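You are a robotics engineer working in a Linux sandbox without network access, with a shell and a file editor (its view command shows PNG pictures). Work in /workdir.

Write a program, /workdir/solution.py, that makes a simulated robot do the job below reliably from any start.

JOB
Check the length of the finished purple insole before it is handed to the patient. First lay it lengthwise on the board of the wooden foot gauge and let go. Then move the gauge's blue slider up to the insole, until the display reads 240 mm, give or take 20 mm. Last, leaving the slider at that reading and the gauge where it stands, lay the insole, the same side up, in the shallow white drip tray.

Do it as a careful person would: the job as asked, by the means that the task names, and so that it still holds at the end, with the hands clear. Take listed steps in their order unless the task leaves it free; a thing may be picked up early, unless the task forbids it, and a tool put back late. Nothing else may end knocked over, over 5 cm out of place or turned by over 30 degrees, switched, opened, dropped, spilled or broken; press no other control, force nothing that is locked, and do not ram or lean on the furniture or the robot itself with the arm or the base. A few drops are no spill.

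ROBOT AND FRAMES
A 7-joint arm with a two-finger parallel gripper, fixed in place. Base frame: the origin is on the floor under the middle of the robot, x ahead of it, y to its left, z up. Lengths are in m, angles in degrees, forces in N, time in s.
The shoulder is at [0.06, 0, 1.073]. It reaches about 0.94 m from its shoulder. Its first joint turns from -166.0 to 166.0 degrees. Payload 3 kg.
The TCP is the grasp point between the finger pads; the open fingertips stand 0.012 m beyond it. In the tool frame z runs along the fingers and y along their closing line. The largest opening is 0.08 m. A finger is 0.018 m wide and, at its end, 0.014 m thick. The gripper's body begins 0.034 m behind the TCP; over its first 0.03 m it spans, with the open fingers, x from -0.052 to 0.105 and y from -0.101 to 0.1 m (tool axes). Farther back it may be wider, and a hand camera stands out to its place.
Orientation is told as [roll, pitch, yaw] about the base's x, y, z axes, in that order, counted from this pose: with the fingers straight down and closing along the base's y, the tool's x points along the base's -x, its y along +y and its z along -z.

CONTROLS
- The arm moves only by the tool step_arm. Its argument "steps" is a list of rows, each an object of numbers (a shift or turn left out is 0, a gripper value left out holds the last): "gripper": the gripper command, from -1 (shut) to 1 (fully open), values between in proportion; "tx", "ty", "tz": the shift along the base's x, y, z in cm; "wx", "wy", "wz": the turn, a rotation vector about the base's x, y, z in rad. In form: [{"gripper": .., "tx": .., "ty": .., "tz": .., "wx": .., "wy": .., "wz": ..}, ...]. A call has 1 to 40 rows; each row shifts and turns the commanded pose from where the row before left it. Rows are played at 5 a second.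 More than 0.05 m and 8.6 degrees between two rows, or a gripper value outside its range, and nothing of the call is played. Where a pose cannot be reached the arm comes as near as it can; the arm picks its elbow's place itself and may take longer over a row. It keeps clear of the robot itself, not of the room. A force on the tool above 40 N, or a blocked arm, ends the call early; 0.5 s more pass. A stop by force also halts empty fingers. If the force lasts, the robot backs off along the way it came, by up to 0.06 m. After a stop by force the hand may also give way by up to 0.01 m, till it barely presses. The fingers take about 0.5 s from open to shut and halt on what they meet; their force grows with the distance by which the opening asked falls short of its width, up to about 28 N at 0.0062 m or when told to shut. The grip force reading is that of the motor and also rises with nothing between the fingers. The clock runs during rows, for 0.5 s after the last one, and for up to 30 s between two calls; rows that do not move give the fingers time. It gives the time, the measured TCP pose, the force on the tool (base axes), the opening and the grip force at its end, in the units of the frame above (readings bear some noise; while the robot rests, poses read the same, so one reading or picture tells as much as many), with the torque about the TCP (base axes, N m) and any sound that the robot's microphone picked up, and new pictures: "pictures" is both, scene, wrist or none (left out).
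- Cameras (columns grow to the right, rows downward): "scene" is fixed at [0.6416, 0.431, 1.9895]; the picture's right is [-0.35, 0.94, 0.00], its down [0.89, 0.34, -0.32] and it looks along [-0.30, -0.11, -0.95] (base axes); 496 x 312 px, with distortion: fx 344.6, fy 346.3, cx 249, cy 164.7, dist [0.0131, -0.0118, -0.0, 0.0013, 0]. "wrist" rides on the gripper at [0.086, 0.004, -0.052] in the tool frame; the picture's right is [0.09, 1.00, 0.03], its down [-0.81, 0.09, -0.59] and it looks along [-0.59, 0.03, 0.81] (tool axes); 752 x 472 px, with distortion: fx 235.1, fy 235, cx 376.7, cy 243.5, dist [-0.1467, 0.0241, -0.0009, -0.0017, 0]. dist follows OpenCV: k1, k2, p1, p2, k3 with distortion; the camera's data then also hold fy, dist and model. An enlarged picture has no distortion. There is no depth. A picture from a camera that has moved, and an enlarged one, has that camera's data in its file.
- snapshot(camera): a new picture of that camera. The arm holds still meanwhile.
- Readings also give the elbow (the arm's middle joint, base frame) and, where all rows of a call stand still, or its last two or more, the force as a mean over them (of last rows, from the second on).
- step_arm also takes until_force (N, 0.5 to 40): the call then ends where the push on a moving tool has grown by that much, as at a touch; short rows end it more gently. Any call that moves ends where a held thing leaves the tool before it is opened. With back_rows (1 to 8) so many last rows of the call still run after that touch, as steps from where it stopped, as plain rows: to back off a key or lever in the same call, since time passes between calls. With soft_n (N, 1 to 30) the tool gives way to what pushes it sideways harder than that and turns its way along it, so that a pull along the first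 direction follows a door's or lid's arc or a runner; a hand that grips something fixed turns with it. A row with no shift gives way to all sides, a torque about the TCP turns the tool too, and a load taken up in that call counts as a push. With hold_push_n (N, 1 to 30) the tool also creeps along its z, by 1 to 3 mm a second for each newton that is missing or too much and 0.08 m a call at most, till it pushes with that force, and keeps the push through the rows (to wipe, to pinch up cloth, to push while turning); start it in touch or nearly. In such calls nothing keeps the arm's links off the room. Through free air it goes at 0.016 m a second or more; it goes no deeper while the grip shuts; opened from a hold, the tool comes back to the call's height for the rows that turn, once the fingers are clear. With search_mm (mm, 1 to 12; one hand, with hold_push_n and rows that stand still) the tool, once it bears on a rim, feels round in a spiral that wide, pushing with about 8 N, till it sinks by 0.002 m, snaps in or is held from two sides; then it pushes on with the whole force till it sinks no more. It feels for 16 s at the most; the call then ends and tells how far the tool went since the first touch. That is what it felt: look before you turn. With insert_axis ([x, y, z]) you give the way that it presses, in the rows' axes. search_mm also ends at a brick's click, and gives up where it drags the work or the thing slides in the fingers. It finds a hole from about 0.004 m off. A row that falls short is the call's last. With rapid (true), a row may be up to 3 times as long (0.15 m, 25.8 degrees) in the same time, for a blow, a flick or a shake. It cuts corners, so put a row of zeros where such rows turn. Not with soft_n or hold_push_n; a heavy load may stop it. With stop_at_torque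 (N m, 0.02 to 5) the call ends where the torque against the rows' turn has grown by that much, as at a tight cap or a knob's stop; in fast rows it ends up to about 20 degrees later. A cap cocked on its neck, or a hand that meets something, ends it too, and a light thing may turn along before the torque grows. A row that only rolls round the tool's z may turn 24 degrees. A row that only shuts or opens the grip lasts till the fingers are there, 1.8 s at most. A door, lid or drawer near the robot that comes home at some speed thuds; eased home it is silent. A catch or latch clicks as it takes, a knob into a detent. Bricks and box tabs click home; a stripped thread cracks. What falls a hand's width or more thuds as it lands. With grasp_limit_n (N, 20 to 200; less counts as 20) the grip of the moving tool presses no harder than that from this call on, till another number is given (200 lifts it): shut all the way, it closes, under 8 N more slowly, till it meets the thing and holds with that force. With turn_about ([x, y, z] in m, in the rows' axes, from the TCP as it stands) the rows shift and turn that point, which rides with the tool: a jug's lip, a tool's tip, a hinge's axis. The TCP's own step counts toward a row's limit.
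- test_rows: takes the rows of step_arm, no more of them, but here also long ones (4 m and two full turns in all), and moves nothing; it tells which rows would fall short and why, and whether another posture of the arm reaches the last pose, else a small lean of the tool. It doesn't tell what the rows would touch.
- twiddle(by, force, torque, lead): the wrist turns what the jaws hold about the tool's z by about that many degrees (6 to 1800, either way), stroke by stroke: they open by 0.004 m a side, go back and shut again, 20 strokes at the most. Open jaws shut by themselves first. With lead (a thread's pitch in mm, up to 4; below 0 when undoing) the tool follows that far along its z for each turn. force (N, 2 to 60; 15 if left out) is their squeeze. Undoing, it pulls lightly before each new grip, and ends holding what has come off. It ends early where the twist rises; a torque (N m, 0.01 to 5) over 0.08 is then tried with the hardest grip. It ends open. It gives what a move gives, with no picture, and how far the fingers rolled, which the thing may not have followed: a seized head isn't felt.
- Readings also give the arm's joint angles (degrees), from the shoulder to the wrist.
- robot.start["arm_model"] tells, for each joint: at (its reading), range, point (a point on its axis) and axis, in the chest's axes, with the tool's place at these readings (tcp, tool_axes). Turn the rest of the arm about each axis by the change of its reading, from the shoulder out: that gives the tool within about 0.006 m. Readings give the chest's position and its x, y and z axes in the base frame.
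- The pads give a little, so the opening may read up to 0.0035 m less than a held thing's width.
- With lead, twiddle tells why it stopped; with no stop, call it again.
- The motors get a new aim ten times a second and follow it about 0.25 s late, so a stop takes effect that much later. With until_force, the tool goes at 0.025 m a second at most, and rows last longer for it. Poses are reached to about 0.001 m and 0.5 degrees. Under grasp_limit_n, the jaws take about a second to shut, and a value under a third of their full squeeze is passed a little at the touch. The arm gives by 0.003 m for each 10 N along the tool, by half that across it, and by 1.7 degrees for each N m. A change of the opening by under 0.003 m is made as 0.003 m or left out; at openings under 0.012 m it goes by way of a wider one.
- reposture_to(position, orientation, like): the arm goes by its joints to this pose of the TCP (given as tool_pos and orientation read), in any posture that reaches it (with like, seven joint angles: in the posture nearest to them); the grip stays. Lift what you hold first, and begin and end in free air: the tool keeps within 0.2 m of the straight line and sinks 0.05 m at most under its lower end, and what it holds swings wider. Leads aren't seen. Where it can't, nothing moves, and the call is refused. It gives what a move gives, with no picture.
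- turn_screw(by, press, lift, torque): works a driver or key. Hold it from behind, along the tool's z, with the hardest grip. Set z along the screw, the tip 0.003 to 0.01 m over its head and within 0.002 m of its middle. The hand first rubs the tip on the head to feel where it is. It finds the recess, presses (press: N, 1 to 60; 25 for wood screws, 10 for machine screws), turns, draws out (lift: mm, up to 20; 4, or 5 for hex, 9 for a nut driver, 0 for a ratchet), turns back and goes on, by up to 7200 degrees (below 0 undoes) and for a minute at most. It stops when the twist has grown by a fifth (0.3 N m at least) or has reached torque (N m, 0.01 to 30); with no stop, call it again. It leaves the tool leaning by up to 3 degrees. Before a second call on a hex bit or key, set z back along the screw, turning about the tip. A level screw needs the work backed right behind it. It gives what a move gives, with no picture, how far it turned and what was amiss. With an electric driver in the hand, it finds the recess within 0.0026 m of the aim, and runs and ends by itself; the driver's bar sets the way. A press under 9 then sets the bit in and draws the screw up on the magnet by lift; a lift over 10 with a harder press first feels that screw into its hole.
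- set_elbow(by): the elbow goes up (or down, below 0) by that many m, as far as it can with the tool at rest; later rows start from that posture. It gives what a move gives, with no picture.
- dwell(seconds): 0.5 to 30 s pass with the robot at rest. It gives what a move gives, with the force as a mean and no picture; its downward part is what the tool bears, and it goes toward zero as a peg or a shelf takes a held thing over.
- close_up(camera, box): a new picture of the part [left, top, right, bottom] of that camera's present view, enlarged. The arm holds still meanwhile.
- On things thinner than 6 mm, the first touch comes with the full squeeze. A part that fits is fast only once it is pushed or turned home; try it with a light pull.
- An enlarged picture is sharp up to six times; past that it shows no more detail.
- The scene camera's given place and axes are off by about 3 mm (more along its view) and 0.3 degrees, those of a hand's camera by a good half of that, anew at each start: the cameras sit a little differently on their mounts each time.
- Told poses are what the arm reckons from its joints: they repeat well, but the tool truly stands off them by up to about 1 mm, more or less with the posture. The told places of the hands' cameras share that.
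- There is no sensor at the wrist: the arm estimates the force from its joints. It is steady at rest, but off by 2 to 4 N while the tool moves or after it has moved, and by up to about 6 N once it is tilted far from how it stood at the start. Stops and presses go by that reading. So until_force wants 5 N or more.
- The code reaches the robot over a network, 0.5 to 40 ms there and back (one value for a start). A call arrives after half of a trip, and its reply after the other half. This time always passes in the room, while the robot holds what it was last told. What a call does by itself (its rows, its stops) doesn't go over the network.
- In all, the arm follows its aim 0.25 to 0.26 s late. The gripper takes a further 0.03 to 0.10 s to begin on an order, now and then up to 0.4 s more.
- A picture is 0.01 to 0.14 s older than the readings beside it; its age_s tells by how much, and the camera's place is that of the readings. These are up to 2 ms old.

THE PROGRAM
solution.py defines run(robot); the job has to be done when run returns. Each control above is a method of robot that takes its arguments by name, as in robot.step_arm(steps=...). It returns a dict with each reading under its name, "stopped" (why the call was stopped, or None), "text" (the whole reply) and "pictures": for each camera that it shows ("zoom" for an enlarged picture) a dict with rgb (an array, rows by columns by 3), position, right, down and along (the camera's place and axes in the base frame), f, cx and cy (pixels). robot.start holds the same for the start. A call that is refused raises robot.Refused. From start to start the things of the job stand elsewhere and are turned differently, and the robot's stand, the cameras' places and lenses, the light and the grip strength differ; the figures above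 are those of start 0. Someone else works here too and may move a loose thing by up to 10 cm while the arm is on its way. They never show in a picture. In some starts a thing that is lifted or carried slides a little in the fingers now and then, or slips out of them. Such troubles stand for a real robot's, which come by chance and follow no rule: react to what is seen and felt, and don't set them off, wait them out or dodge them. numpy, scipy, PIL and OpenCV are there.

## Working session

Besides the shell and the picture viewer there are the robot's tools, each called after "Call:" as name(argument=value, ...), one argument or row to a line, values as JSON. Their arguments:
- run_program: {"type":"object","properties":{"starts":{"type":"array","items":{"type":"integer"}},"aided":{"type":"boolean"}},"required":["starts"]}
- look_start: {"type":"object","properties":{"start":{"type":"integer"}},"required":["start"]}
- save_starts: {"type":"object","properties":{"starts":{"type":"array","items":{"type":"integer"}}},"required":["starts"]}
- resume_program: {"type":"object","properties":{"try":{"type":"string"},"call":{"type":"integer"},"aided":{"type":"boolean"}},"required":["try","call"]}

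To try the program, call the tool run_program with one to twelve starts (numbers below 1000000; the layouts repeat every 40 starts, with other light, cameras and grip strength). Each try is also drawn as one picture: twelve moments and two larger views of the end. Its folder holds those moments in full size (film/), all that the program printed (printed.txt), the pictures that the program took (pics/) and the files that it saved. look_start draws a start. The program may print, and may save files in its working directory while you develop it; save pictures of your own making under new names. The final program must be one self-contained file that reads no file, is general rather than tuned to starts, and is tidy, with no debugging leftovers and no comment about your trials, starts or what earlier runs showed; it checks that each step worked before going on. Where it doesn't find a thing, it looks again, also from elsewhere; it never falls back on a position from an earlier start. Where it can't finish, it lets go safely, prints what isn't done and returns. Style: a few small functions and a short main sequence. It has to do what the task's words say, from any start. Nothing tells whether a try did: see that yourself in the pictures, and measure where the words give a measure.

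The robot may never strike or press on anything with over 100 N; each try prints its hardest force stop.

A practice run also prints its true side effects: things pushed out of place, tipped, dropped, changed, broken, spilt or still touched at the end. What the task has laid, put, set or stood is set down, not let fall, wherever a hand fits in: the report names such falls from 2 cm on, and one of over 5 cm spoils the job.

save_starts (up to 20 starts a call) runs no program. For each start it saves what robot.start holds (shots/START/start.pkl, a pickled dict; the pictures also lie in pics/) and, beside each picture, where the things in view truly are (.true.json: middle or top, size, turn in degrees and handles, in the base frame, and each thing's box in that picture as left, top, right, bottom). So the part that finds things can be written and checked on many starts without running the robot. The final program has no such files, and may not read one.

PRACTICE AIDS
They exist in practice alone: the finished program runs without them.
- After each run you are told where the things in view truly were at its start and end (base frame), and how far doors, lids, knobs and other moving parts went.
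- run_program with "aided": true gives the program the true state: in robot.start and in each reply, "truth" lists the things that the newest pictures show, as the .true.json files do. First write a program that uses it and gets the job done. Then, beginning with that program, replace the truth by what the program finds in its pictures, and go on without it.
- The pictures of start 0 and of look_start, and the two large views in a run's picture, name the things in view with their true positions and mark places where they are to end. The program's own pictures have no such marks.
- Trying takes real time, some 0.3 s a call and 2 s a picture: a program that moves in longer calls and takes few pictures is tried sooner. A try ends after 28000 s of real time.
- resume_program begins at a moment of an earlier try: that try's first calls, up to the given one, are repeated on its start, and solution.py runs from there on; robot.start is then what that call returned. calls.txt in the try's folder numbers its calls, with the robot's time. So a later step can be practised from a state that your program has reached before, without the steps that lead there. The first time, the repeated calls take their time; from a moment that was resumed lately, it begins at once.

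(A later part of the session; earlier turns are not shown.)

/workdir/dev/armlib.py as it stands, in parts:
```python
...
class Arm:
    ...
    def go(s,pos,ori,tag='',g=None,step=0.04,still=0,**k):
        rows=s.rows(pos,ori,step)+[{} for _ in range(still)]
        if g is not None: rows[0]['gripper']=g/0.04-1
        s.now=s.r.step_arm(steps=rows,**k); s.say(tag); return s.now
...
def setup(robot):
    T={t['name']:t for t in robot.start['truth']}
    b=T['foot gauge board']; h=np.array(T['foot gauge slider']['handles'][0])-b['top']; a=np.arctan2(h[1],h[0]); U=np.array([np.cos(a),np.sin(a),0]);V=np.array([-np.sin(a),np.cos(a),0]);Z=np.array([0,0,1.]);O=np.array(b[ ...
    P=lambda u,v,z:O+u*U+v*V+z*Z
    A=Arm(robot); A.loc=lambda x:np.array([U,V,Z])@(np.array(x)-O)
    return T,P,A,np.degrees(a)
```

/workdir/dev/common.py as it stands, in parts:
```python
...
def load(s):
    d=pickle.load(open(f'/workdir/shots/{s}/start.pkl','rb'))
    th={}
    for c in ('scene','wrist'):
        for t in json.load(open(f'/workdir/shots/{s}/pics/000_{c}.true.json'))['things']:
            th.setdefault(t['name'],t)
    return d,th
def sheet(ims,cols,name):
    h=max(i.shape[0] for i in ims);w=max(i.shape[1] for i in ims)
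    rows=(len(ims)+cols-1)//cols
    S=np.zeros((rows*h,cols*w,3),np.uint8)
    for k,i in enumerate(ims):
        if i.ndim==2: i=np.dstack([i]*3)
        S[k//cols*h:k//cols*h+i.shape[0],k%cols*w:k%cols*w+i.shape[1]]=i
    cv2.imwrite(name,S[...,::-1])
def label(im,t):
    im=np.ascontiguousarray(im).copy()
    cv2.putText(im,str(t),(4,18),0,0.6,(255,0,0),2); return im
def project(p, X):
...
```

View /workdir/dev/a.png

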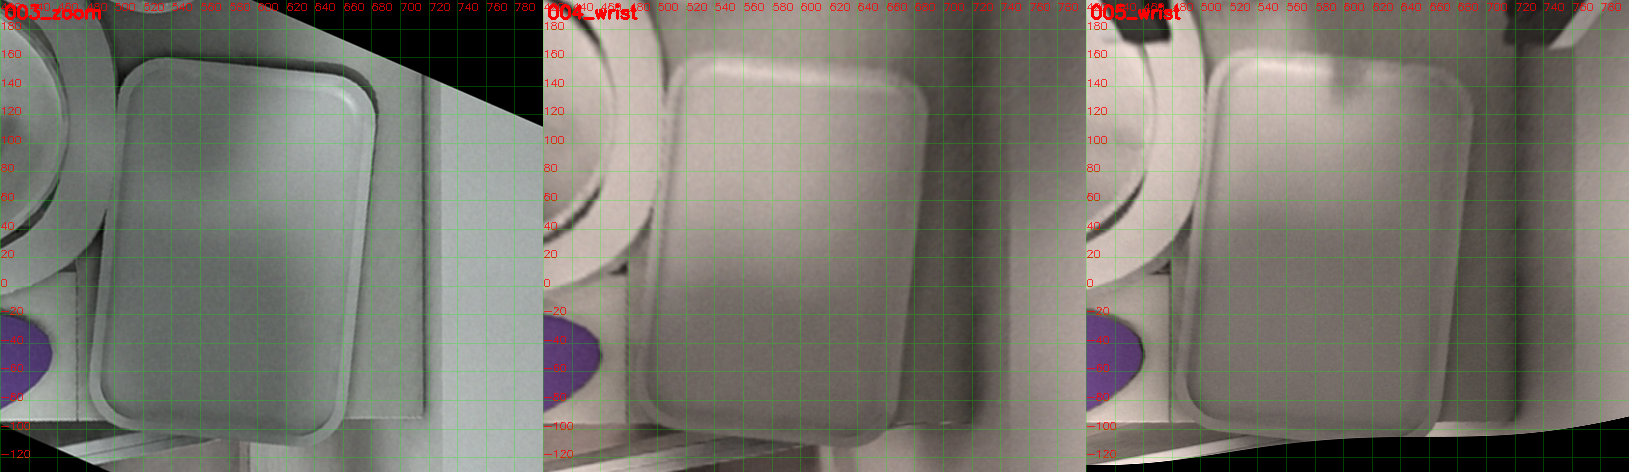

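View /workdir/dev/b.png

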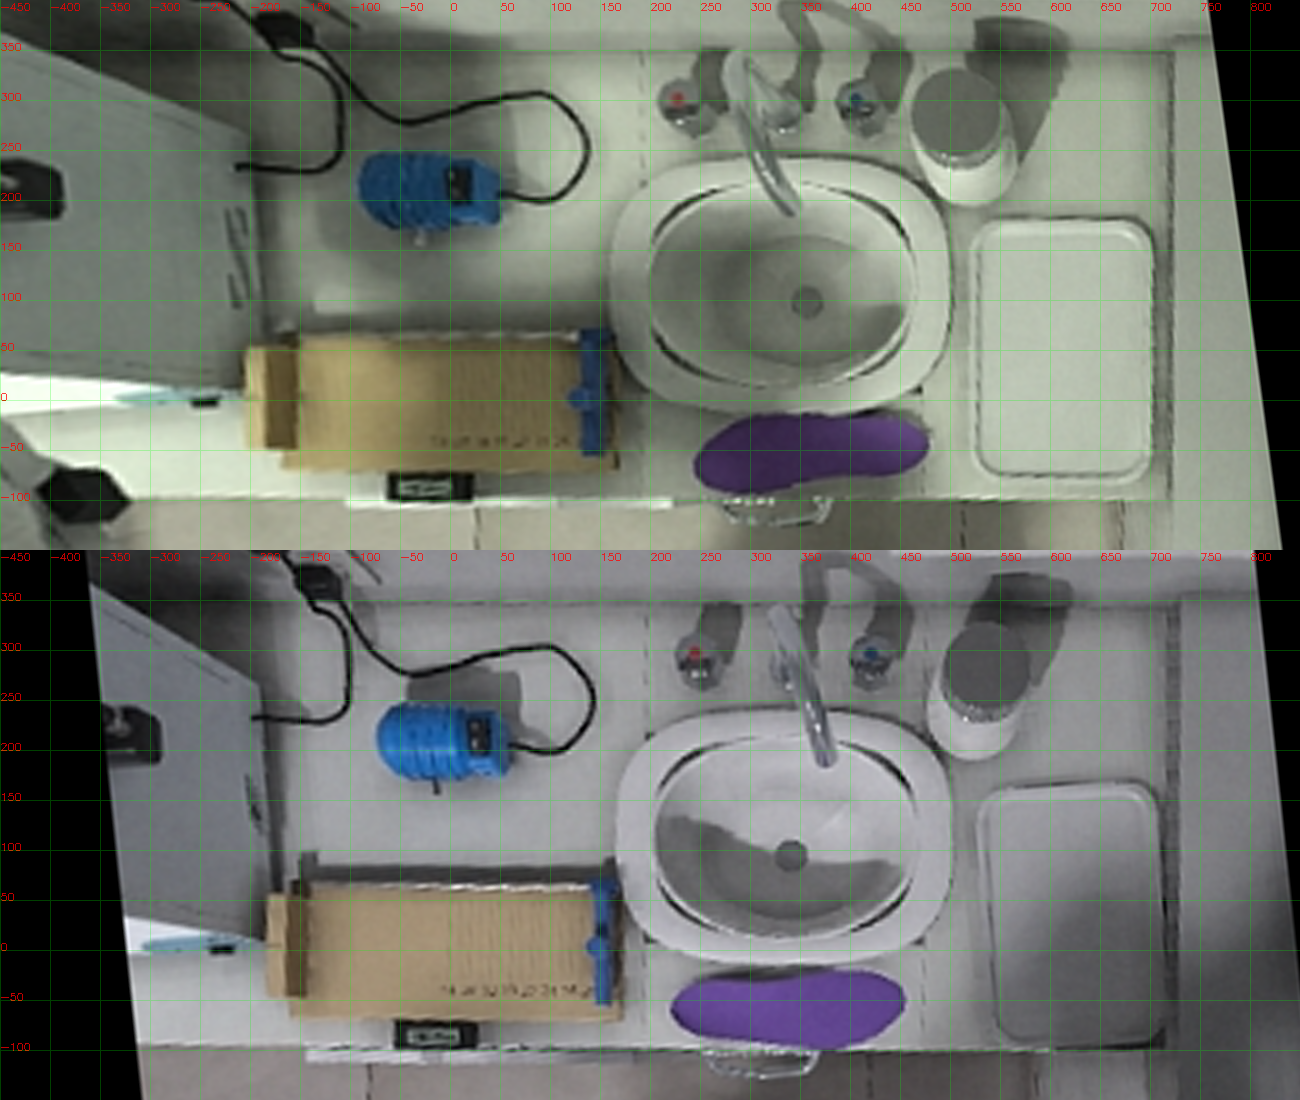

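```bash
cd /workdir; cat > dev/m3.py <<'E'
from common import *
np.set_printoptions(precision=2,suppress=True,linewidth=200)
S={}; sizes=set(); tc=[]
for s in range(40):
    d,th=load(s); b=th['foot gauge board']
    sizes.add(str([th[n]['size'] for n in('finished insole','foot gauge board','drip mat')]))
    h=np.array(th['foot gauge slider']['handles'][0])-b['top']; a=np.arctan2(h[1],h[0]); R=np.array([[np.cos(a),np.sin(a),0],[-np.sin(a),np.cos(a),0],[0,0,1]])
    tc.append(R@(np.array(d['tool_pos'])-b['top']))
    for c,p in d['pictures'].items():
        L=np.log(cv2.GaussianBlur(p['rgb'].astype(np.float32),(0,0),.8)+8)
        C=np.dstack([L[...,0]-L[...,1],L[...,2]-L[...,1]]); w=np.median(C.reshape(-1,2),0); C-=w
        S.setdefault(c+' cast',[]).append(w)
        for n,X in (('purple',th['finished insole']['centre']),('wood',b['top']),('blue',th['foot gauge slider']['handles'][0]),('floor',[.1,.3,0])):
            u,v=project(p,[X])[0].round().astype(int)
            if 0<=u<C.shape[1] and 0<=v<min(C.shape[0],290): S.setdefault(c+' '+n,[]).append(C[v,u])
for k in sorted(S): print(k,len(S[k]),*np.percentile(S[k],[0,10,50,90,100],axis=0).T)
print(sizes); print(np.array(tc).T)
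E
python3 dev/m3.py
cat dev/armlib.py > solution.py; sed -n '/^def project/,/^def rays/p' dev/common.py | head -n -1 >> solution.py;  cat >> solution.py <<'E'
def zoom(robot,A,cam,pts):
    p=A.now['pictures'][cam]; q=project(p,pts); H,W=p['rgb'].shape[:2]
    lo=np.clip(q.min(0),0,[W,H]);hi=np.clip(q.max(0),0,[W,H])
    r=robot.close_up(camera=cam,box=[int(x) for x in np.r_[lo,hi]]); print(r['text'][:80],list(r)); return r['pictures']['zoom']
def run(robot):
    T,P,A,y=setup(robot); log=[]
    I=T['finished insole']; c=A.loc(I['centre']); a=np.radians(I['yaw']-y); e=np.array([np.cos(a),np.sin(a),0]);n=np.array([-e[1],e[0],0]); flip=e[0]<0
    G=[P(u,v,z) for u in(-.17,.19) for v in(-.11,.09) for z in(0,.03)]
    B=[P(*(c+u*e+v*n)) for u in(-.13,.13) for v in(-.055,.06)]
    t=A.loc(T['drip mat']['top']); Tr=[P(*(t+[u,v,0])) for u in(-.13,.13) for v in(-.16,.16)]
    def view(tag,pos,yaw,pts,both=False):
        A.go(P(*pos),[0,0,y+yaw],tag,still=3,pictures='both' if both else 'wrist')
        log.append(dict(tag=tag,now=A.now,zoom=zoom(robot,A,'wrist',pts)))
    A.go(P(.3,-.06,.25),[0,0,0])
    view('tray',(.55,.02,.18),90,Tr,True)
    log.append(dict(tag='sgauge',now=A.now,zoom=zoom(robot,A,'scene',G)))
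    view('insole',(c[0],.10,.10),90,B)
    view('insole',(c[0],-.08,.10),90,B)
    view('insole',(c[0],-.055,.10),20,B)
    view('insole',(c[0],.03,.10),90,B)
    view('insole',(c[0]-.04,-.055,.10),180,B)
    view('gauge',(.04,0,.16),180,G)
    view('gauge',(.16,0,.12),180,G)
    view('gauge',(.04,.0,.14),90,G,True)
    log.append(dict(tag='stray',now=A.now,zoom=zoom(robot,A,'scene',Tr)))
    view('gauge',(.10,.04,.16),45,G)
    pickle.dump((T,log),open('log.pkl','wb'))
    o=[0,0,y+np.degrees(a)+180 if not flip else y+(np.degrees(a)%360)-180]
    for at in (.005,-.085):
        I=[t for t in A.now['truth'] if t['name']=='finished insole'] or [I]; I=I[0]
        c=A.loc(I['centre']); a=np.radians(I['yaw']-y); e=np.array([np.cos(a),np.sin(a),0])
        q=c+at*e; print('DRAG',at,c,I['yaw'])
        A.go(P(q[0],q[1],.1),o,'over',g=0); A.go(P(q[0],q[1],.022),o,'pre',still=1); A.go(P(q[0],q[1],-.005),o,'touch',until_force=5,step=.002)
        z=A.loc(A.now['tool_pos'])[2]
        A.go(P(q[0],q[1],z-.001),o,'press',still=2)
        A.go(P(q[0],q[1]-.010,z-.001),o,'drag',step=.002,still=2)
        A.go(P(q[0],q[1]-.010,.1),o,'up',pictures='wrist')
E
```

```text
scene blue 40 [-0.45 -0.43 -0.32 -0.18 -0.07] [0.19 0.28 0.4  0.46 0.52]
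scene cast 40 [-0.11 -0.06 -0.01  0.05  0.12] [-0.1  -0.06 -0.    0.09  0.16]
scene floor 40 [-0.18 -0.    0.05  0.12  0.3 ] [-0.21 -0.05 -0.02  0.28  0.61]
scene purple 40 [0.24 0.26 0.29 0.33 0.35] [0.51 0.56 0.6  0.66 0.69]
scene wood 40 [0.09 0.11 0.12 0.15 0.17] [-0.28 -0.25 -0.22 -0.18 -0.17]
wrist blue 25 [-0.69 -0.54 -0.42 -0.33 -0.3 ] [0.4  0.42 0.46 0.53 0.54]
wrist cast 40 [-0.08 -0.07 -0.01  0.04  0.1 ] [-0.06 -0.05  0.01  0.11  0.12]
wrist floor 34 [-0.01  0.03  0.05  0.06  0.07] [-0.09 -0.08 -0.04 -0.03  0.01]
wrist purple 29 [0.25 0.27 0.29 0.32 0.37] [0.51 0.56 0.6  0.66 0.67]
wrist wood 29 [0.1  0.11 0.14 0.15 0.18] [-0.29 -0.27 -0.23 -0.2  -0.19]
{'[[0.235, 0.079, 0.017], [0.27, 0.11], [0.238, 0.158]]'}
[[ 0.35  0.    0.15  0.32  0.51 -0.1   0.11  0.35  0.61  0.49  0.42  0.21  0.13  0.01  0.02  0.39  0.56 -0.01  0.07 -0.02  0.05  0.2   0.1   0.04  0.57 -0.03  0.51  0.09  0.3   0.49  0.49  0.32
   0.11  0.09  0.04  0.35  0.41  0.25  0.4   0.09]
 [-0.14 -0.2  -0.16 -0.13 -0.13 -0.11 -0.01 -0.12 -0.12 -0.41 -0.06 -0.16 -0.04 -0.12 -0.22 -0.14 -0.31 -0.17 -0.15 -0.02 -0.3  -0.11 -0.11 -0.29 -0.25 -0.25 -0.14 -0.23 -0.13 -0.14 -0.24  0.03
  -0.06 -0.13 -0.05 -0.24 -0.22 -0.12 -0.13 -0.1 ]
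 [ 0.29  0.23  0.25  0.27  0.32  0.24  0.28  0.23  0.25  0.29  0.28  0.32  0.33  0.32  0.22  0.33  0.24  0.26  0.25  0.31  0.22  0.32  0.24  0.27  0.29  0.23  0.3   0.31  0.33  0.32  0.3   0.26
   0.31  0.27  0.3   0.23  0.29  0.29  0.3   0.27]]
```

Call:
run_program(
  starts=[17,5,18],
  aided=true,
)

```text
start 17: the program ran to its end; ended at 51 s after 35 calls; force stops 0; side effects: none; picture: runs/006_start17/film.png
truly, at the start (base frame, m): finished insole middle [0.369, 0.293, 0.934], turned -55.0 degrees; foot gauge board top [0.17, 0.567, 0.94], turned -46.0 degrees; foot gauge slider middle [0.288, 0.457, 0.958], slid to 0.0 (shut 0.0, open 0.13); drip mat top [0.635, 0.165, 0.93], turned 44.0 degrees; foot gauge middle [0.167, 0.55, 0.956], turned -46.0 degrees; pot autoclave latch middle [0.172, 0.761, 1.268], turned to 0.0 degrees (shut 0.0, open 90.0); pot autoclave start button middle [0.022, 0.712, 0.966], slid to -0.0 (shut 0.0, open 0.003); pot autoclave lid middle [0.042, 0.876, 1.243], turned to -0.0 degrees (shut 0.0, open 95.0); air pump power switch middle [0.345, 0.674, 0.988], turned to -10.0 degrees (shut -10.0, open 10.0); air pump middle [0.311, 0.697, 0.962], turned -46.0 degrees
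truly, at the end (base frame, m): finished insole middle [0.355, 0.28, 0.934], turned -54.0 degrees; foot gauge board top [0.17, 0.567, 0.94], turned -46.0 degrees; foot gauge slider middle [0.288, 0.457, 0.958], slid to 0.0 (shut 0.0, open 0.13); drip mat top [0.635, 0.165, 0.93], turned 44.0 degrees; foot gauge middle [0.167, 0.55, 0.956], turned -46.0 degrees; air pump power switch middle [0.345, 0.674, 0.988], turned to -10.0 degrees (shut -10.0, open 10.0); hot tap middle [0.547, 0.583, 0.962], turned to 0.0 degrees (shut 0.0, open 120.0); air pump middle [0.311, 0.697, 0.962], turned -46.0 degrees; cold tap middle [0.664, 0.463, 0.962], turned to 0.0 degrees (shut 0.0, open 120.0); drip tray middle [0.635, 0.165, 0.93], turned 44.0 degrees; cotton jar lid middle [0.707, 0.363, 1.056], turned -46.0 degrees; cotton jar middle [0.707, 0.363, 0.997], turned -46.0 degrees; air pump cord middle [0.391, 0.733, 0.936]
truly, parts that move: foot gauge slider slides from 0 (shut) to 130 (open) mm: 0 at the start, 0 to 0 on the way, 0 at the end; pot autoclave latch turns from 0 (shut) to 90 (open) degrees: 0 at the start, 0 to 0 on the way, 0 at the end; pot autoclave start button slides from 0 (shut) to 3 (open) mm: -0 at the start, -0 to -0 on the way, -0 at the end; pot autoclave lid turns from 0 (shut) to 95 (open) degrees: -0 at the start, -0 to -0 on the way, -0 at the end; air pump power switch turns from -10 (shut) to 10 (open) degrees: -10 at the start, -10 to -10 on the way, -10 at the end; hot tap turns from 0 (shut) to 120 (open) degrees: 0 at the start, 0 to 0 on the way, 0 at the end; cold tap turns from 0 (shut) to 120 (open) degrees: 0 at the start, 0 to 0 on the way, 0 at the end; towel dispenser cover turns from 0 (shut) to 92 (open) degrees: -0 at the start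, -0 to -0 on the way, -0 at the end
4.8] F [-1.4, 0.9, 0.0] op 0.08 0.0 None [('mean force', [-1.35, 0.71, -0.01])]
      finished insole [ 0.3349 -0.0501 -0.006 ] -55.0 0 None
      foot gauge slider [0.1612 0.0071 0.018 ] None None 0.0
0.92 times; it has an f, cx and cy of its own ['stopped', 'text', '0.92 times; it has an f, cx and cy of its own', 'truth', 'pictures']
2.27 times; it has an f, cx and cy of its own ['stopped', 'text', '2.27 times; it has an f, cx and cy of its own', 'truth', 'pictures']
gauge [0.099  0.0403 0.1597] [0.0, -0.1, -0.5] F [-1.4, 0.7, 0.8] op 0.08 0.1 None [('mean force', [-1.01, 0.85, 0.76])]
      finished insole [ 0.3349 -0.0501 -0.006 ] -55.0 0 None
      foot gauge slider [0.1612 0.0071 0.018 ] None None 0.0
1.07 times; it has an f, cx and cy of its own ['stopped', 'text', '1.07 times; it has an f, cx and cy of its own', 'truth', 'pictures']
DRAG 0.005 [ 0.3349 -0.0501 -0.006 ] -55.0
over [ 0.3398 -0.051   0.1008] [0.0, -0.2, 124.8] F [-0.4, 0.9, 1.4] op 0.0 17.2 None []
pre [ 0.3399 -0.051   0.0224] [-0.2, 0.4, 124.9] F [-1.2, 2.1, 0.6] op 0.0 17.4 None []
touch [ 0.34   -0.0501  0.0079] [-0.2, 0.1, 124.9] F [-2.2, -0.8, 5.5] op 0.0 17.6 stopped in row 9: the force on the tool changed by as much a []
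press [ 0.3395 -0.0508  0.0078] [0.2, 0.0, 124.9] F [-1.6, 0.3, 3.4] op 0.0 17.5 None [('mean force', [-1.57, 0.19, 3.38])]
drag [ 0.3398 -0.0608  0.0075] [-0.3, -0.2, 125.3] F [0.1, 2.6, 5.5] op 0.0 17.0 None [('mean force', [-0.34, 2.15, 5.07])]
up [ 0.3396 -0.0616  0.0978] [0.4, 0.2, 125.2] F [-1.5, 1.5, 0.2] op 0.0 17.2 None []
      finished insole [ 0.335 -0.06  -0.006] -54.0 0 None
      foot gauge slider [0.1612 0.0071 0.018 ] None None 0.0
DRAG -0.085 [ 0.335 -0.06  -0.006] -54.0
over [ 0.2504 -0.0469  0.1001] [-0.1, 0.0, 124.7] F [-1.6, -1.4, -0.1] op 0.0 16.8 None []
pre [ 0.2522 -0.0479  0.0219] [0.0, -0.1, 125.2] F [-0.4, 0.1, -0.2] op 0.0 17.4 None []
touch [ 0.2511 -0.0477  0.0021] [0.0, -0.1, 125.2] F [-0.4, -0.1, 0.8] op 0.0 17.8 stopped in row 13: the force on the tool changed by as much  []
press [ 0.2507 -0.0467  0.002 ] [-0.1, -0.1, 124.7] F [-1.2, 1.2, 3.9] op 0.0 17.0 None [('mean force', [-1.32, 0.94, 3.79])]
drag [ 0.2507 -0.0569  0.0022] [-0.1, 0.1, 125.0] F [-1.1, 3.2, 6.2] op 0.0 17.3 None [('mean force', [-0.88, 2.97, 6.14])]
up [ 0.2511 -0.0585  0.0984] [-0.1, 0.2, 125.0] F [-1.6, 0.0, 0.9] op 0.0 17.2 None []
      finished insole [ 0.3344 -0.0692 -0.006 ] -54.0 0 None
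      foot gauge slider [0.1612 0.0071 0.018 ] None None 0.0

start 5: the program ran to its end; ended at 49 s after 35 calls; force stops 0; side effects: none; picture: runs/006_start5/film.png
truly, at the start (base frame, m): finished insole middle [0.5, 0.287, 0.934], turned 142.0 degrees; foot gauge board top [0.258, 0.565, 0.939], turned -41.0 degrees; foot gauge slider middle [0.383, 0.464, 0.958], slid to 0.0 (shut 0.0, open 0.13); drip mat top [0.751, 0.199, 0.929], turned 49.0 degrees; pot autoclave start button middle [0.099, 0.698, 0.965], slid to -0.0 (shut 0.0, open 0.003); pot autoclave latch middle [0.245, 0.759, 1.267], turned to 0.0 degrees (shut 0.0, open 90.0); foot gauge middle [0.255, 0.547, 0.955], turned -41.0 degrees; pot autoclave lid middle [0.107, 0.863, 1.243], turned to -0.0 degrees (shut 0.0, open 95.0); pot autoclave middle [0.119, 0.855, 1.078], turned -37.0 degrees; air pump power switch middle [0.424, 0.685, 0.987], turned to -10.0 degrees (shut -10.0, open 10.0); air pump middle [0.388, 0.705, 0.962], turned -41.0 degrees; pot autoclave cord middle [0.36, 0.849, 0.978]; pot autoclave plug middle [0.416, 0.877, 1.125], turned -41.0 degrees
truly, at the end (base frame, m): finished insole middle [0.487, 0.273, 0.934], turned 142.0 degrees; foot gauge board top [0.258, 0.565, 0.939], turned -41.0 degrees; foot gauge slider middle [0.383, 0.464, 0.958], slid to 0.0 (shut 0.0, open 0.13); drip mat top [0.751, 0.199, 0.929], turned 49.0 degrees; drip tray middle [0.751, 0.199, 0.929], turned 49.0 degrees; cotton jar lid middle [0.808, 0.401, 1.056], turned -41.0 degrees; cotton jar middle [0.808, 0.401, 0.997], turned -41.0 degrees; cold tap middle [0.758, 0.498, 0.961], turned to 0.0 degrees (shut 0.0, open 120.0); hot tap middle [0.633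, 0.609, 0.961], turned to 0.0 degrees (shut 0.0, open 120.0)
truly, parts that move: foot gauge slider slides from 0 (shut) to 130 (open) mm: 0 at the start, 0 to 0 on the way, 0 at the end; pot autoclave start button slides from 0 (shut) to 3 (open) mm: -0 at the start, -0 to -0 on the way, -0 at the end; pot autoclave latch turns from 0 (shut) to 90 (open) degrees: 0 at the start, 0 to 0 on the way, 0 at the end; pot autoclave lid turns from 0 (shut) to 95 (open) degrees: -0 at the start, -0 to -0 on the way, -0 at the end; air pump power switch turns from -10 (shut) to 10 (open) degrees: -10 at the start, -10 to -10 on the way, -10 at the end; hot tap turns from 0 (shut) to 120 (open) degrees: 0 at the start, 0 to 0 on the way, 0 at the end; cold tap turns from 0 (shut) to 120 (open) degrees: 0 at the start, 0 to 0 on the way, 0 at the end; towel dispenser cover turns from 0 (shut) to 92 (open) degrees: -0 at the start, -0 to -0 on the way, -0 at the end
 [0.1, -1.7, 1.1] op 0.08 0.0 None [('mean force', [0.14, -1.78, 0.78])]
      finished insole [ 0.3652 -0.0496 -0.005 ] 142.0 0 None
      foot gauge slider [0.1606 0.0064 0.019 ] None None 0.0
1.07 times; it has an f, cx and cy of its own ['stopped', 'text', '1.07 times; it has an f, cx and cy of its own', 'truth', 'pictures']
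3.47 times; it has an f, cx and cy of its own ['stopped', 'text', '3.47 times; it has an f, cx and cy of its own', 'truth', 'pictures']
gauge [0.1    0.04   0.1601] [0.0, -0.1, 3.6] F [-0.8, -0.1, 0.3] op 0.08 0.0 None [('mean force', [-0.8, -0.12, 0.14])]
      finished insole [ 0.3652 -0.0496 -0.005 ] 142.0 0 None
      foot gauge slider [0.1606 0.0064 0.019 ] None None 0.0
1.15 times; it has an f, cx and cy of its own ['stopped', 'text', '1.15 times; it has an f, cx and cy of its own', 'truth', 'pictures']
DRAG 0.005 [ 0.3652 -0.0496 -0.005 ] 142.0
over [ 0.3603 -0.05    0.1   ] [0.1, 0.4, -37.9] F [-0.5, -0.6, 0.2] op 0.0 32.6 None []
pre [ 0.3605 -0.0499  0.0223] [0.1, -0.2, -38.3] F [0.2, -2.2, 0.6] op 0.0 32.5 None []
touch [ 0.3605 -0.0498  0.0086] [-0.2, -0.3, -37.9] F [0.4, -1.3, 1.3] op 0.0 32.1 stopped in row 10: the force on the tool changed by as much  []
press [ 0.3599 -0.0496  0.0086] [-0.2, 0.2, -37.9] F [0.7, -2.4, 2.0] op 0.0 32.8 None [('mean force', [0.72, -2.2, 2.0])]
drag [ 0.3603 -0.0592  0.0089] [0.4, 0.1, -37.8] F [1.9, 1.9, 4.1] op 0.0 32.6 None [('mean force', [1.96, 1.74, 3.94])]
up [ 0.3601 -0.0612  0.0975] [-0.1, 0.0, -38.3] F [-0.5, -0.3, 0.5] op 0.0 32.1 None []
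      finished insole [ 0.3646 -0.0595 -0.005 ] 142.0 0 None
      foot gauge slider [0.1606 0.0064 0.019 ] None None 0.0
DRAG -0.085 [ 0.3646 -0.0595 -0.005 ] 142.0
over [ 0.449  -0.0539  0.1005] [-0.2, -0.1, -38.2] F [-1.2, -1.9, 0.4] op 0.0 32.8 None []
pre [ 0.4504 -0.0558  0.0212] [-0.1, -0.2, -37.7] F [1.0, -1.3, 0.0] op 0.0 33.2 None []
touch [ 0.4489 -0.0544  0.0028] [-0.1, 0.3, -37.8] F [-0.5, -2.0, 0.2] op 0.0 32.4 stopped in row 13: the force on the tool changed by as much  []
press [ 0.4498 -0.0548  0.0027] [0.0, -0.1, -38.3] F [-0.4, -1.1, 2.4] op 0.0 32.1 None [('mean force', [-0.33, -1.17, 2.31])]
drag [ 0.4495 -0.0644  0.0028] [0.2, -0.1, -37.9] F [1.2, -0.8, 3.8] op 0.0 32.2 None [('mean force', [1.19, -0.79, 3.88])]
up [ 0.4492 -0.0666  0.0982] [0.1, -0.2, -37.8] F [-0.3, -1.1, -1.7] op 0.0 32.2 None []
      finished insole [ 0.3647 -0.0687 -0.005 ] 142.0 0 None
      foot gauge slider [0.1606 0.0064 0.019 ] None None 0.0

start 18: the program ran to its end; ended at 50 s after 35 calls; force stops 0; side effects: none; picture: runs/006_start18/film.png
truly, at the start (base frame, m): finished insole middle [0.521, 0.135, 0.948], turned -52.0 degrees; foot gauge board top [0.307, 0.469, 0.953], turned -51.0 degrees; foot gauge slider middle [0.415, 0.349, 0.972], slid to 0.0 (shut 0.0, open 0.13); drip mat top [0.735, 0.028, 0.943], turned 39.0 degrees; foot gauge middle [0.302, 0.452, 0.969], turned -51.0 degrees; pot autoclave start button middle [0.172, 0.625, 0.979], slid to -0.0 (shut 0.0, open 0.003); air pump power switch middle [0.491, 0.56, 1.001], turned to -10.0 degrees (shut -10.0, open 10.0); air pump middle [0.459, 0.586, 0.976], turned -51.0 degrees
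truly, at the end (base frame, m): finished insole middle [0.504, 0.123, 0.948], turned -52.0 degrees; foot gauge board top [0.307, 0.469, 0.953], turned -51.0 degrees; foot gauge slider middle [0.415, 0.349, 0.972], slid to 0.0 (shut 0.0, open 0.13); drip mat top [0.735, 0.028, 0.943], turned 39.0 degrees; foot gauge middle [0.302, 0.452, 0.969], turned -51.0 degrees; drip tray middle [0.735, 0.028, 0.943], turned 39.0 degrees; hot tap middle [0.684, 0.451, 0.975], turned to 0.0 degrees (shut 0.0, open 120.0); cold tap middle [0.791, 0.323, 0.975], turned to 0.0 degrees (shut 0.0, open 120.0); cotton jar lid middle [0.825, 0.218, 1.07], turned -51.0 degrees; air pump power switch middle [0.491, 0.56, 1.001], turned to -10.0 degrees (shut -10.0, open 10.0); cotton jar middle [0.825, 0.218, 1.011], turned -51.0 degrees; air pump middle [0.459, 0.586, 0.976], turned -51.0 degrees; air pump cord middle [0.542, 0.615, 0.95]
truly, parts that move: foot gauge slider slides from 0 (shut) to 130 (open) mm: 0 at the start, 0 to 0 on the way, 0 at the end; pot autoclave start button slides from 0 (shut) to 3 (open) mm: -0 at the start, -0 to -0 on the way, -0 at the end; air pump power switch turns from -10 (shut) to 10 (open) degrees: -10 at the start, -10 to -10 on the way, -10 at the end; hot tap turns from 0 (shut) to 120 (open) degrees: 0 at the start, 0 to 0 on the way, 0 at the end; cold tap turns from 0 (shut) to 120 (open) degrees: 0 at the start, 0 to 0 on the way, 0 at the end
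0, 39.3] F [-0.1, 0.0, 1.3] op 0.08 0.1 None [('mean force', [0.04, -0.13, 1.07])]
      finished insole [ 0.3939 -0.0472 -0.005 ] -52.0 0 None
      foot gauge slider [0.1613 0.007  0.019 ] None None 0.0
1.01 times; it has an f, cx and cy of its own ['stopped', 'text', '1.01 times; it has an f, cx and cy of its own', 'truth', 'pictures']
2.27 times; it has an f, cx and cy of its own ['stopped', 'text', '2.27 times; it has an f, cx and cy of its own', 'truth', 'pictures']
gauge [0.0999 0.0401 0.1608] [0.1, 0.1, -5.4] F [0.2, 0.7, 1.8] op 0.08 0.1 None [('mean force', [0.48, 0.75, 1.79])]
      finished insole [ 0.3939 -0.0472 -0.005 ] -52.0 0 None
      foot gauge slider [0.1613 0.007  0.019 ] None None 0.0
1.09 times; it has an f, cx and cy of its own ['stopped', 'text', '1.09 times; it has an f, cx and cy of its own', 'truth', 'pictures']
DRAG 0.005 [ 0.3939 -0.0472 -0.005 ] -52.0
over [ 0.3977 -0.0471  0.0989] [0.1, -0.2, 128.2] F [-0.3, 0.1, 2.1] op 0.0 28.4 None []
pre [ 0.3992 -0.0475  0.0226] [0.1, -0.1, 127.9] F [-0.4, 0.3, 1.9] op 0.0 28.8 None []
touch [ 0.399  -0.0472  0.0087] [0.1, -0.1, 127.9] F [-0.4, -0.6, 2.0] op 0.0 28.5 stopped in row 9: the force on the tool changed by as much a []
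press [ 0.3991 -0.047   0.0086] [-0.4, 0.5, 128.0] F [-0.2, -0.8, 4.4] op 0.0 28.2 None [('mean force', [-0.53, -0.93, 4.39])]
drag [ 0.3988 -0.0577  0.0085] [0.0, -0.3, 127.9] F [1.3, 0.8, 7.2] op 0.0 28.1 None [('mean force', [1.3, 0.91, 7.37])]
up [ 0.3992 -0.0585  0.0981] [0.1, 0.4, 127.9] F [-1.4, -0.1, 1.4] op 0.0 27.8 None []
      finished insole [ 0.3928 -0.058  -0.005 ] -52.0 0 None
      foot gauge slider [0.1613 0.007  0.019 ] None None 0.0
DRAG -0.085 [ 0.3928 -0.058  -0.005 ] -52.0
over [ 0.3068 -0.0559  0.1   ] [0.0, 0.0, 127.9] F [-0.1, 0.1, 1.9] op 0.0 27.7 None []
pre [ 0.3083 -0.0551  0.0217] [0.1, -0.2, 127.9] F [-0.2, -0.5, 2.5] op 0.0 27.6 None []
touch [ 0.3073 -0.0554  0.003 ] [0.1, -0.2, 128.4] F [0.3, -0.5, 1.4] op 0.0 27.9 stopped in row 12: the force on the tool changed by as much  []
press [ 0.3086 -0.0565  0.0028] [0.0, -0.1, 127.9] F [0.1, -0.4, 3.0] op 0.0 27.8 None [('mean force', [-0.1, -0.45, 3.0])]
drag [ 0.3074 -0.065   0.003 ] [-0.1, 0.4, 128.0] F [1.3, 0.7, 5.8] op 0.0 28.2 None [('mean force', [1.25, 0.75, 5.82])]
up [ 0.3079 -0.0668  0.0976] [0.0, -0.1, 127.9] F [-0.9, -0.7, 1.5] op 0.0 28.3 None []
      finished insole [ 0.3923 -0.068  -0.005 ] -52.0 0 None
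      foot gauge slider [0.1613 0.007  0.019 ] None None 0.0
```

```bash
cd /workdir; cat > dev/m4.py <<'E'
from common import *
T,log=pickle.load(open('runs/006_start5/log.pkl','rb'))
sheet([label(cv2.resize(l['zoom']['rgb'] if l['tag'][0]=='s' else l['now']['pictures']['wrist']['rgb'],(496,312),interpolation=cv2.INTER_AREA),l['tag']) for l in log],3,'dev/a.png')
E
python3 dev/m4.py
```

```text
(no output)
```

View /workdir/dev/a.png

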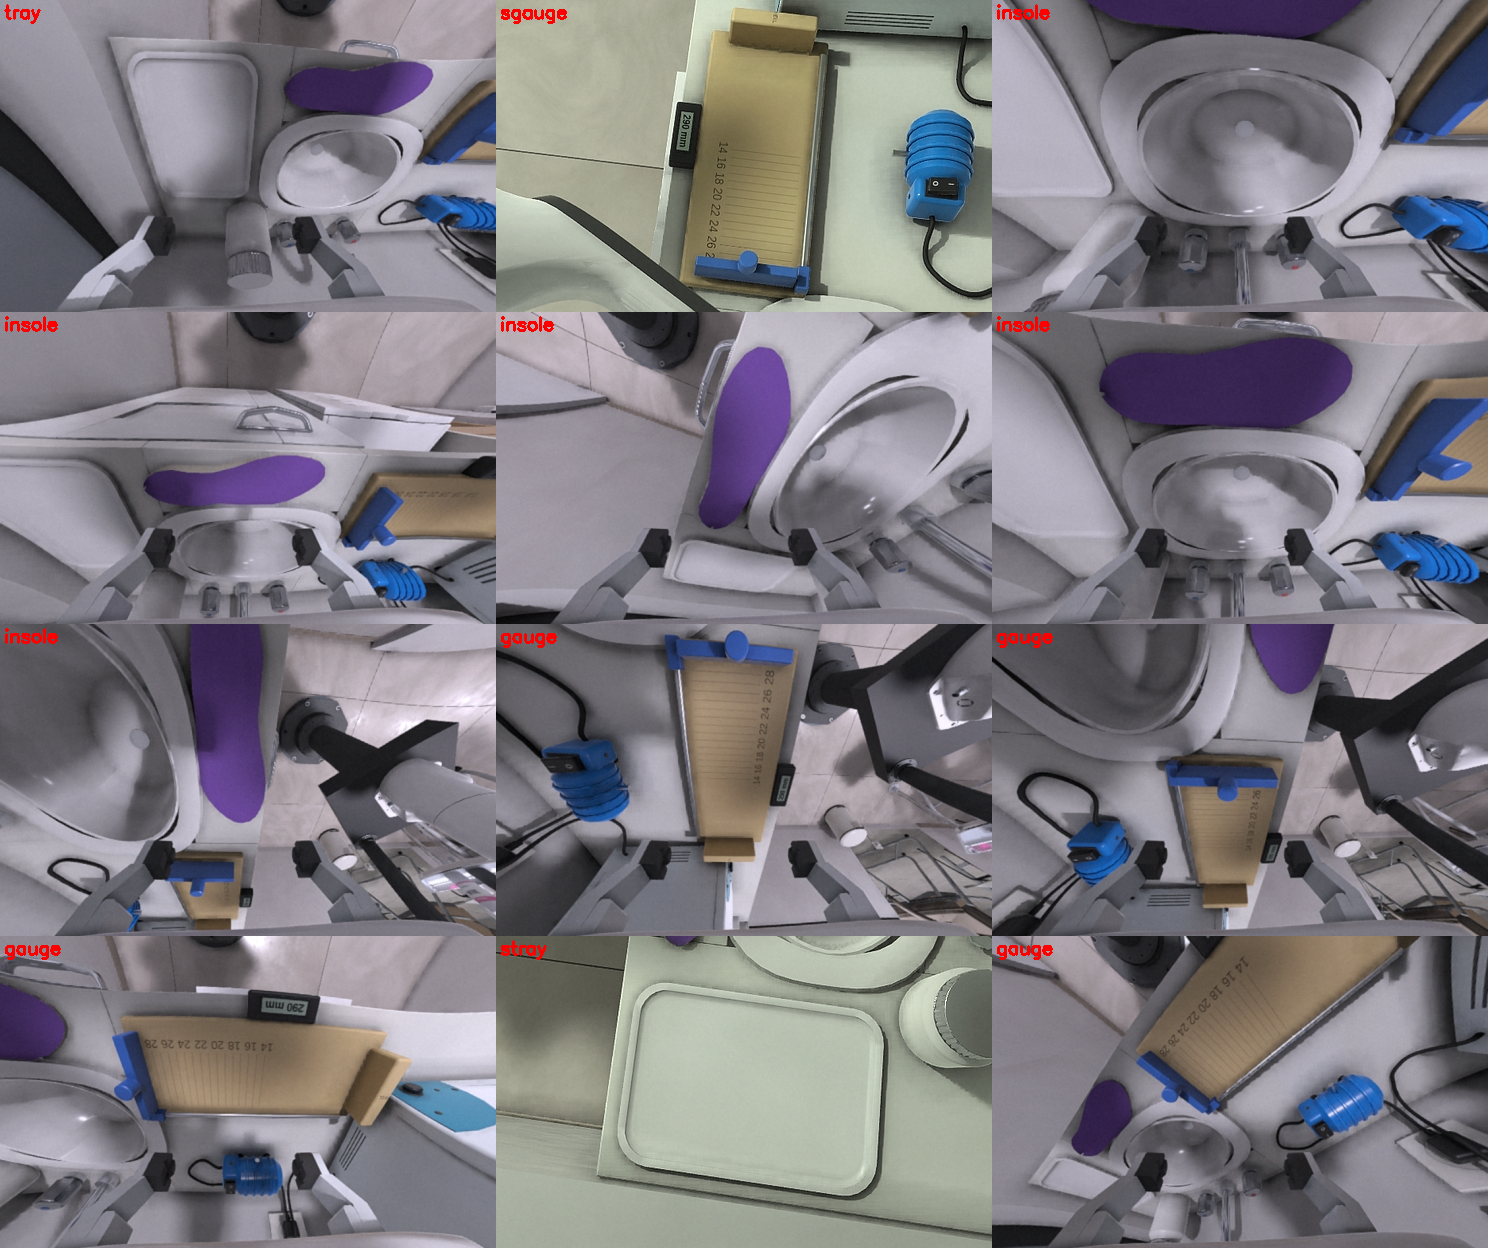

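```bash
cd /workdir; cat > dev/core.py <<'E'
import cv2, numpy as np
from scipy.optimize import least_squares
from scipy.spatial.transform import Rotation
HUES = {"purple": (64, 0.28), "blue": (129, 0.22), "wood": (-60, 0.125)}
def chroma(rgb):
    log = np.log(cv2.GaussianBlur(rgb.astype(np.float32), (0, 0), 0.8) + 8)
    return log[..., [0, 2]] - log[..., 1:2]
def cast_of(p): return np.median(chroma(p['rgb']).reshape(-1,2),0)
class View:
    def __init__(self, picture, cast, shift=0.0):
        self.rgb = picture["rgb"]
        self.eye = np.asarray(picture["position"]) + shift
        self.axes = np.array([picture[k] for k in ("right", "down", "along")])
        self.lens = np.array([[picture["f"], 0, picture["cx"]], [0, picture.get("fy", picture["f"]), picture["cy"]], [0, 0, 1]])
        self.dist = np.array(picture.get("dist", np.zeros(5)), float)
        tint = chroma(self.rgb) - cast
        self.tint = tint - np.median(tint[np.linalg.norm(tint, axis=2) < 0.1], axis=0)
    def rays(self, pixels):
        flat = cv2.undistortPointsIter(np.array(pixels, float).reshape(-1, 1, 2), self.lens, self.dist, None, None, (3, 40, 1e-6))
        return flat.reshape(-1, 2)
    def flat(self, points, shift=0.0):
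        seen = (points - self.eye - shift) @ self.axes.T
        return seen[..., :2] / np.maximum(seen[..., 2:], 0.005)
    def pixels(self, points):
        return self.px(self.flat(points))
    def px(self, f):
        x, y = np.moveaxis(f, -1, 0)
        k1, k2, p1, p2, k3 = self.dist
        r = x * x + y * y
        g = 1 + r * (k1 + r * (k2 + r * k3))
        bent = np.stack([x * g + 2 * p1 * x * y + p2 * (r + 2 * x * x), y * g + p1 * (r + 2 * y * y) + 2 * p2 * x * y], -1)
        return bent * self.lens.diagonal()[:2] + self.lens[:2, 2]
    def score(self, colour):
        hue, level = HUES[colour]
        c, s = np.cos(np.radians(hue)), np.sin(np.radians(hue))
        return self.tint @ [c, s] - 1.5 * np.maximum(np.abs(self.tint @ [-s, c]) - 0.4*level, 0) - level
    def outline(self, colour, zone, n=250):
        score = self.score(colour)
        keep = np.zeros(score.shape, np.uint8)
        cv2.fillConvexPoly(keep, cv2.convexHull(np.clip(self.pixels(zone), -3000, 3000).astype(np.int32)), 1)
        mask = cv2.morphologyEx((score > 0).astype(np.uint8) * keep, cv2.MORPH_OPEN, np.ones((3, 3)))
        cs = cv2.findContours(mask, cv2.RETR_EXTERNAL, cv2.CHAIN_APPROX_NONE)[0]
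        big = max(map(cv2.contourArea, cs))
        p = np.vstack([c[:, 0] for c in cs if cv2.contourArea(c) > 0.03 * big])
        p = p[(p > 2).all(1) & (p < np.array(score.shape[::-1]) - 3).all(1)]
        p = p[::max(1, len(p) // n)]
        gy, gx = np.gradient(score); g = np.c_[gx[p[:,1],p[:,0]], gy[p[:,1],p[:,0]]]
        step = g * (score[p[:,1],p[:,0]] / ((g * g).sum(1) + 1e-9))[:, None]
        return self.rays(p - np.clip(step, -1, 1))
def distance(points, polygon):
    edge = np.roll(polygon, -1, 0) - polygon
    rel = points[:, None] - polygon
    t = np.clip((rel * edge).sum(2) / ((edge * edge).sum(1) + 1e-18), 0, 1)
    gap = np.sqrt(((rel - t[..., None] * edge) ** 2).sum(2).min(1))
    spans = (rel[..., 1] < 0) != (rel[..., 1] < edge[:, 1])
    left = (rel[..., 0] * edge[:, 1] - rel[..., 1] * edge[:, 0]) * edge[:, 1] < 0
    return np.where((spans & left).sum(1) % 2, -gap, gap)
def hull(p): return p[cv2.convexHull(p.astype(np.float32), returnPoints=False)[:, 0]]
def box(x, y, z): return np.array([[a, b, c] for a in x for b in y for c in z], float)
def place(pose, pts):
    c, s = np.cos(pose[3]), np.sin(pose[3])
    return np.asarray(pts) @ np.array([[c, s, 0], [-s, c, 0], [0, 0, 1]]) + pose[:3]
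E
cat > dev/cal_g.py <<'E'
from common import *
from core import *
np.set_printoptions(precision=2,suppress=True,linewidth=200)
names='b0 b1 bv h0 hv r0 rv0 rz s0 sv0 sv1 cu cv0 cv1 cz kr'.split()
m0=np.array([-152,172,69,-153,50,-135,60,11,6,-56,60,15,57,71,14,10.])
def model(m):
    d=dict(zip(names,m)); g=lambda *a:box(*a)/1000
    ring=np.array([[161+d['kr']*np.cos(a),d['kr']*np.sin(a),z] for z in(31,51) for a in np.arange(16)*np.pi/8])/1000
    return dict(wood=[g((d['b0'],d['b1']),(-d['bv'],d['bv']),(-14,0)),g((d['h0'],-135),(-d['hv'],d['hv']),(0,46))],
      rail=[g((d['r0'],170),(d['rv0'],d['rv0']+7),(d['rz']-7,d['rz']))],
      blue=[g((161-d['s0'],161+d['s0']),(d['sv0'],d['sv1']),(1,31)),g((161-d['cu'],161+d['cu']),(d['cv0'],d['cv1']),(1,d['cz'])),ring])
D=[]
for s in (17,5,18):
    T,log=pickle.load(open(f'runs/006_start{s}/log.pkl','rb')); st=load(s)[0]
    b=np.array(T['foot gauge board']['top']); h=T['foot gauge slider']['handles'][0]-b; pose=np.r_[b,np.arctan2(h[1],h[0])]
    V=[]
    for l in log:
        if l['tag']=='gauge': v=View(l['now']['pictures']['wrist'],cast_of(st['pictures']['wrist'])); R=Rotation.from_euler('xyz',l['now']['orientation'],degrees=True).as_matrix(); k=0
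        elif l['tag']=='sgauge': v=View(l['zoom'],cast_of(st['pictures']['scene'])); R=np.eye(3); k=1
        else: continue
        V.append((v,R,k,v.outline('wood',place(pose,box((-.18,.19),(-.08,.08),(-.014,.05)))),v.outline('blue',place(pose,box((.13,.19),(-.08,.08),(0,.06))),120)))
    D.append((pose,V))
def res(x,show=False):
    M=model(m0+x[:len(m0)]); out=[x[:len(m0)]*.1]; ims=[]
    for i,(pose,V) in enumerate(D):
        y=x[len(m0)+10*i:][:10]; p=pose+y[:4]/1000; out.append(y[:4]*[1,1,1,.1])
        for v,R,k,w,b in V:
            sh=R@y[4+3*k:7+3*k]/1000; sc=1000*(v.eye[2]-p[2])
            H={c:[hull(v.flat(place(p,q),sh)) for q in M[c]] for c in M}
            sd=lambda pts,hs:np.min([distance(pts,h) for h in hs],0)
            rw=np.maximum(sd(w,H['wood']),-sd(w,H['rail']+H['blue']))*sc/(1+(w*w).sum(1))**.5; rb=sd(b,H['blue'])*sc/(1+(b*b).sum(1))**.5
            out+=[rw,rb]
            if show:
                print(i,k,np.median(abs(rw)).round(2),np.median(rw).round(2),(abs(rw)<1.5).mean().round(2),np.median(abs(rb)).round(2),np.median(rb).round(2),(abs(rb)<1.5).mean().round(2))
                im=v.rgb.copy()
                for pts,r in((w,rw),(b,rb)):
                    for q,e in zip(v.px(pts),r): cv2.circle(im,tuple(int(round(c)) for c in q),1,(0,255,0) if abs(e)<1 else (255,0,0),-1)
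                if i==0: ims.append(im)
    if show: sheet(ims[:4],2,'dev/a.png')
    return np.concatenate(out)
x=np.zeros(len(m0)+30)
for fs in(3,.5): x=least_squares(res,x,loss='cauchy',f_scale=fs,max_nfev=25,diff_step=None).x
print(dict(zip(names,(m0+x[:len(m0)]).round(1).tolist()))); print(x[len(m0):].reshape(3,10)); res(x,True)
np.save('dev/cal.npy',x[len(m0):].reshape(3,10))
E
time python3 dev/cal_g.py
```

```text
{'b0': -149.7, 'b1': 174.2, 'bv': 69.2, 'h0': -150.8, 'hv': 49.2, 'r0': -134.3, 'rv0': 59.5, 'rz': 14.4, 's0': 5.1, 'sv0': -54.2, 'sv1': 54.3, 'cu': 11.3, 'cv0': 55.8, 'cv1': 69.5, 'cz': 23.9, 'kr': 9.8}
[[ -0.11   1.05 201.36  -7.47  -1.21   1.94 202.72  -4.07  -3.66 196.2 ]
 [ -0.47   0.16 199.74  -1.21  -1.09   3.14 201.2   -2.89   3.99 182.63]
 [ -0.42   0.09 205.     4.41  -3.1    1.19 206.55  -2.17   2.99 196.31]]
0 1 0.28 -0.11 0.82 0.6 -0.6 0.97
0 0 0.02 -0.0 1.0 0.12 -0.11 1.0
0 0 0.11 0.08 1.0 0.13 0.12 1.0
0 0 0.05 0.02 1.0 0.09 0.07 1.0
0 0 0.02 -0.01 1.0 0.04 -0.03 1.0
1 1 0.3 -0.06 0.92 0.15 -0.06 1.0
1 0 0.02 -0.0 1.0 0.08 -0.05 1.0
1 0 0.09 0.08 1.0 0.06 0.06 1.0
1 0 0.03 -0.0 1.0 0.05 0.05 1.0
1 0 0.02 -0.01 1.0 0.04 -0.04 1.0
2 1 0.24 -0.1 0.9 0.22 -0.11 0.94
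2 0 0.02 0.02 1.0 0.06 -0.05 1.0
2 0 0.15 0.13 1.0 0.06 0.05 1.0
2 0 0.04 0.01 1.0 0.06 0.04 1.0
2 0 0.01 -0.0 1.0 0.01 -0.01 1.0
real	0m31.311s
user	0m34.621s
sys	0m0.080s
```

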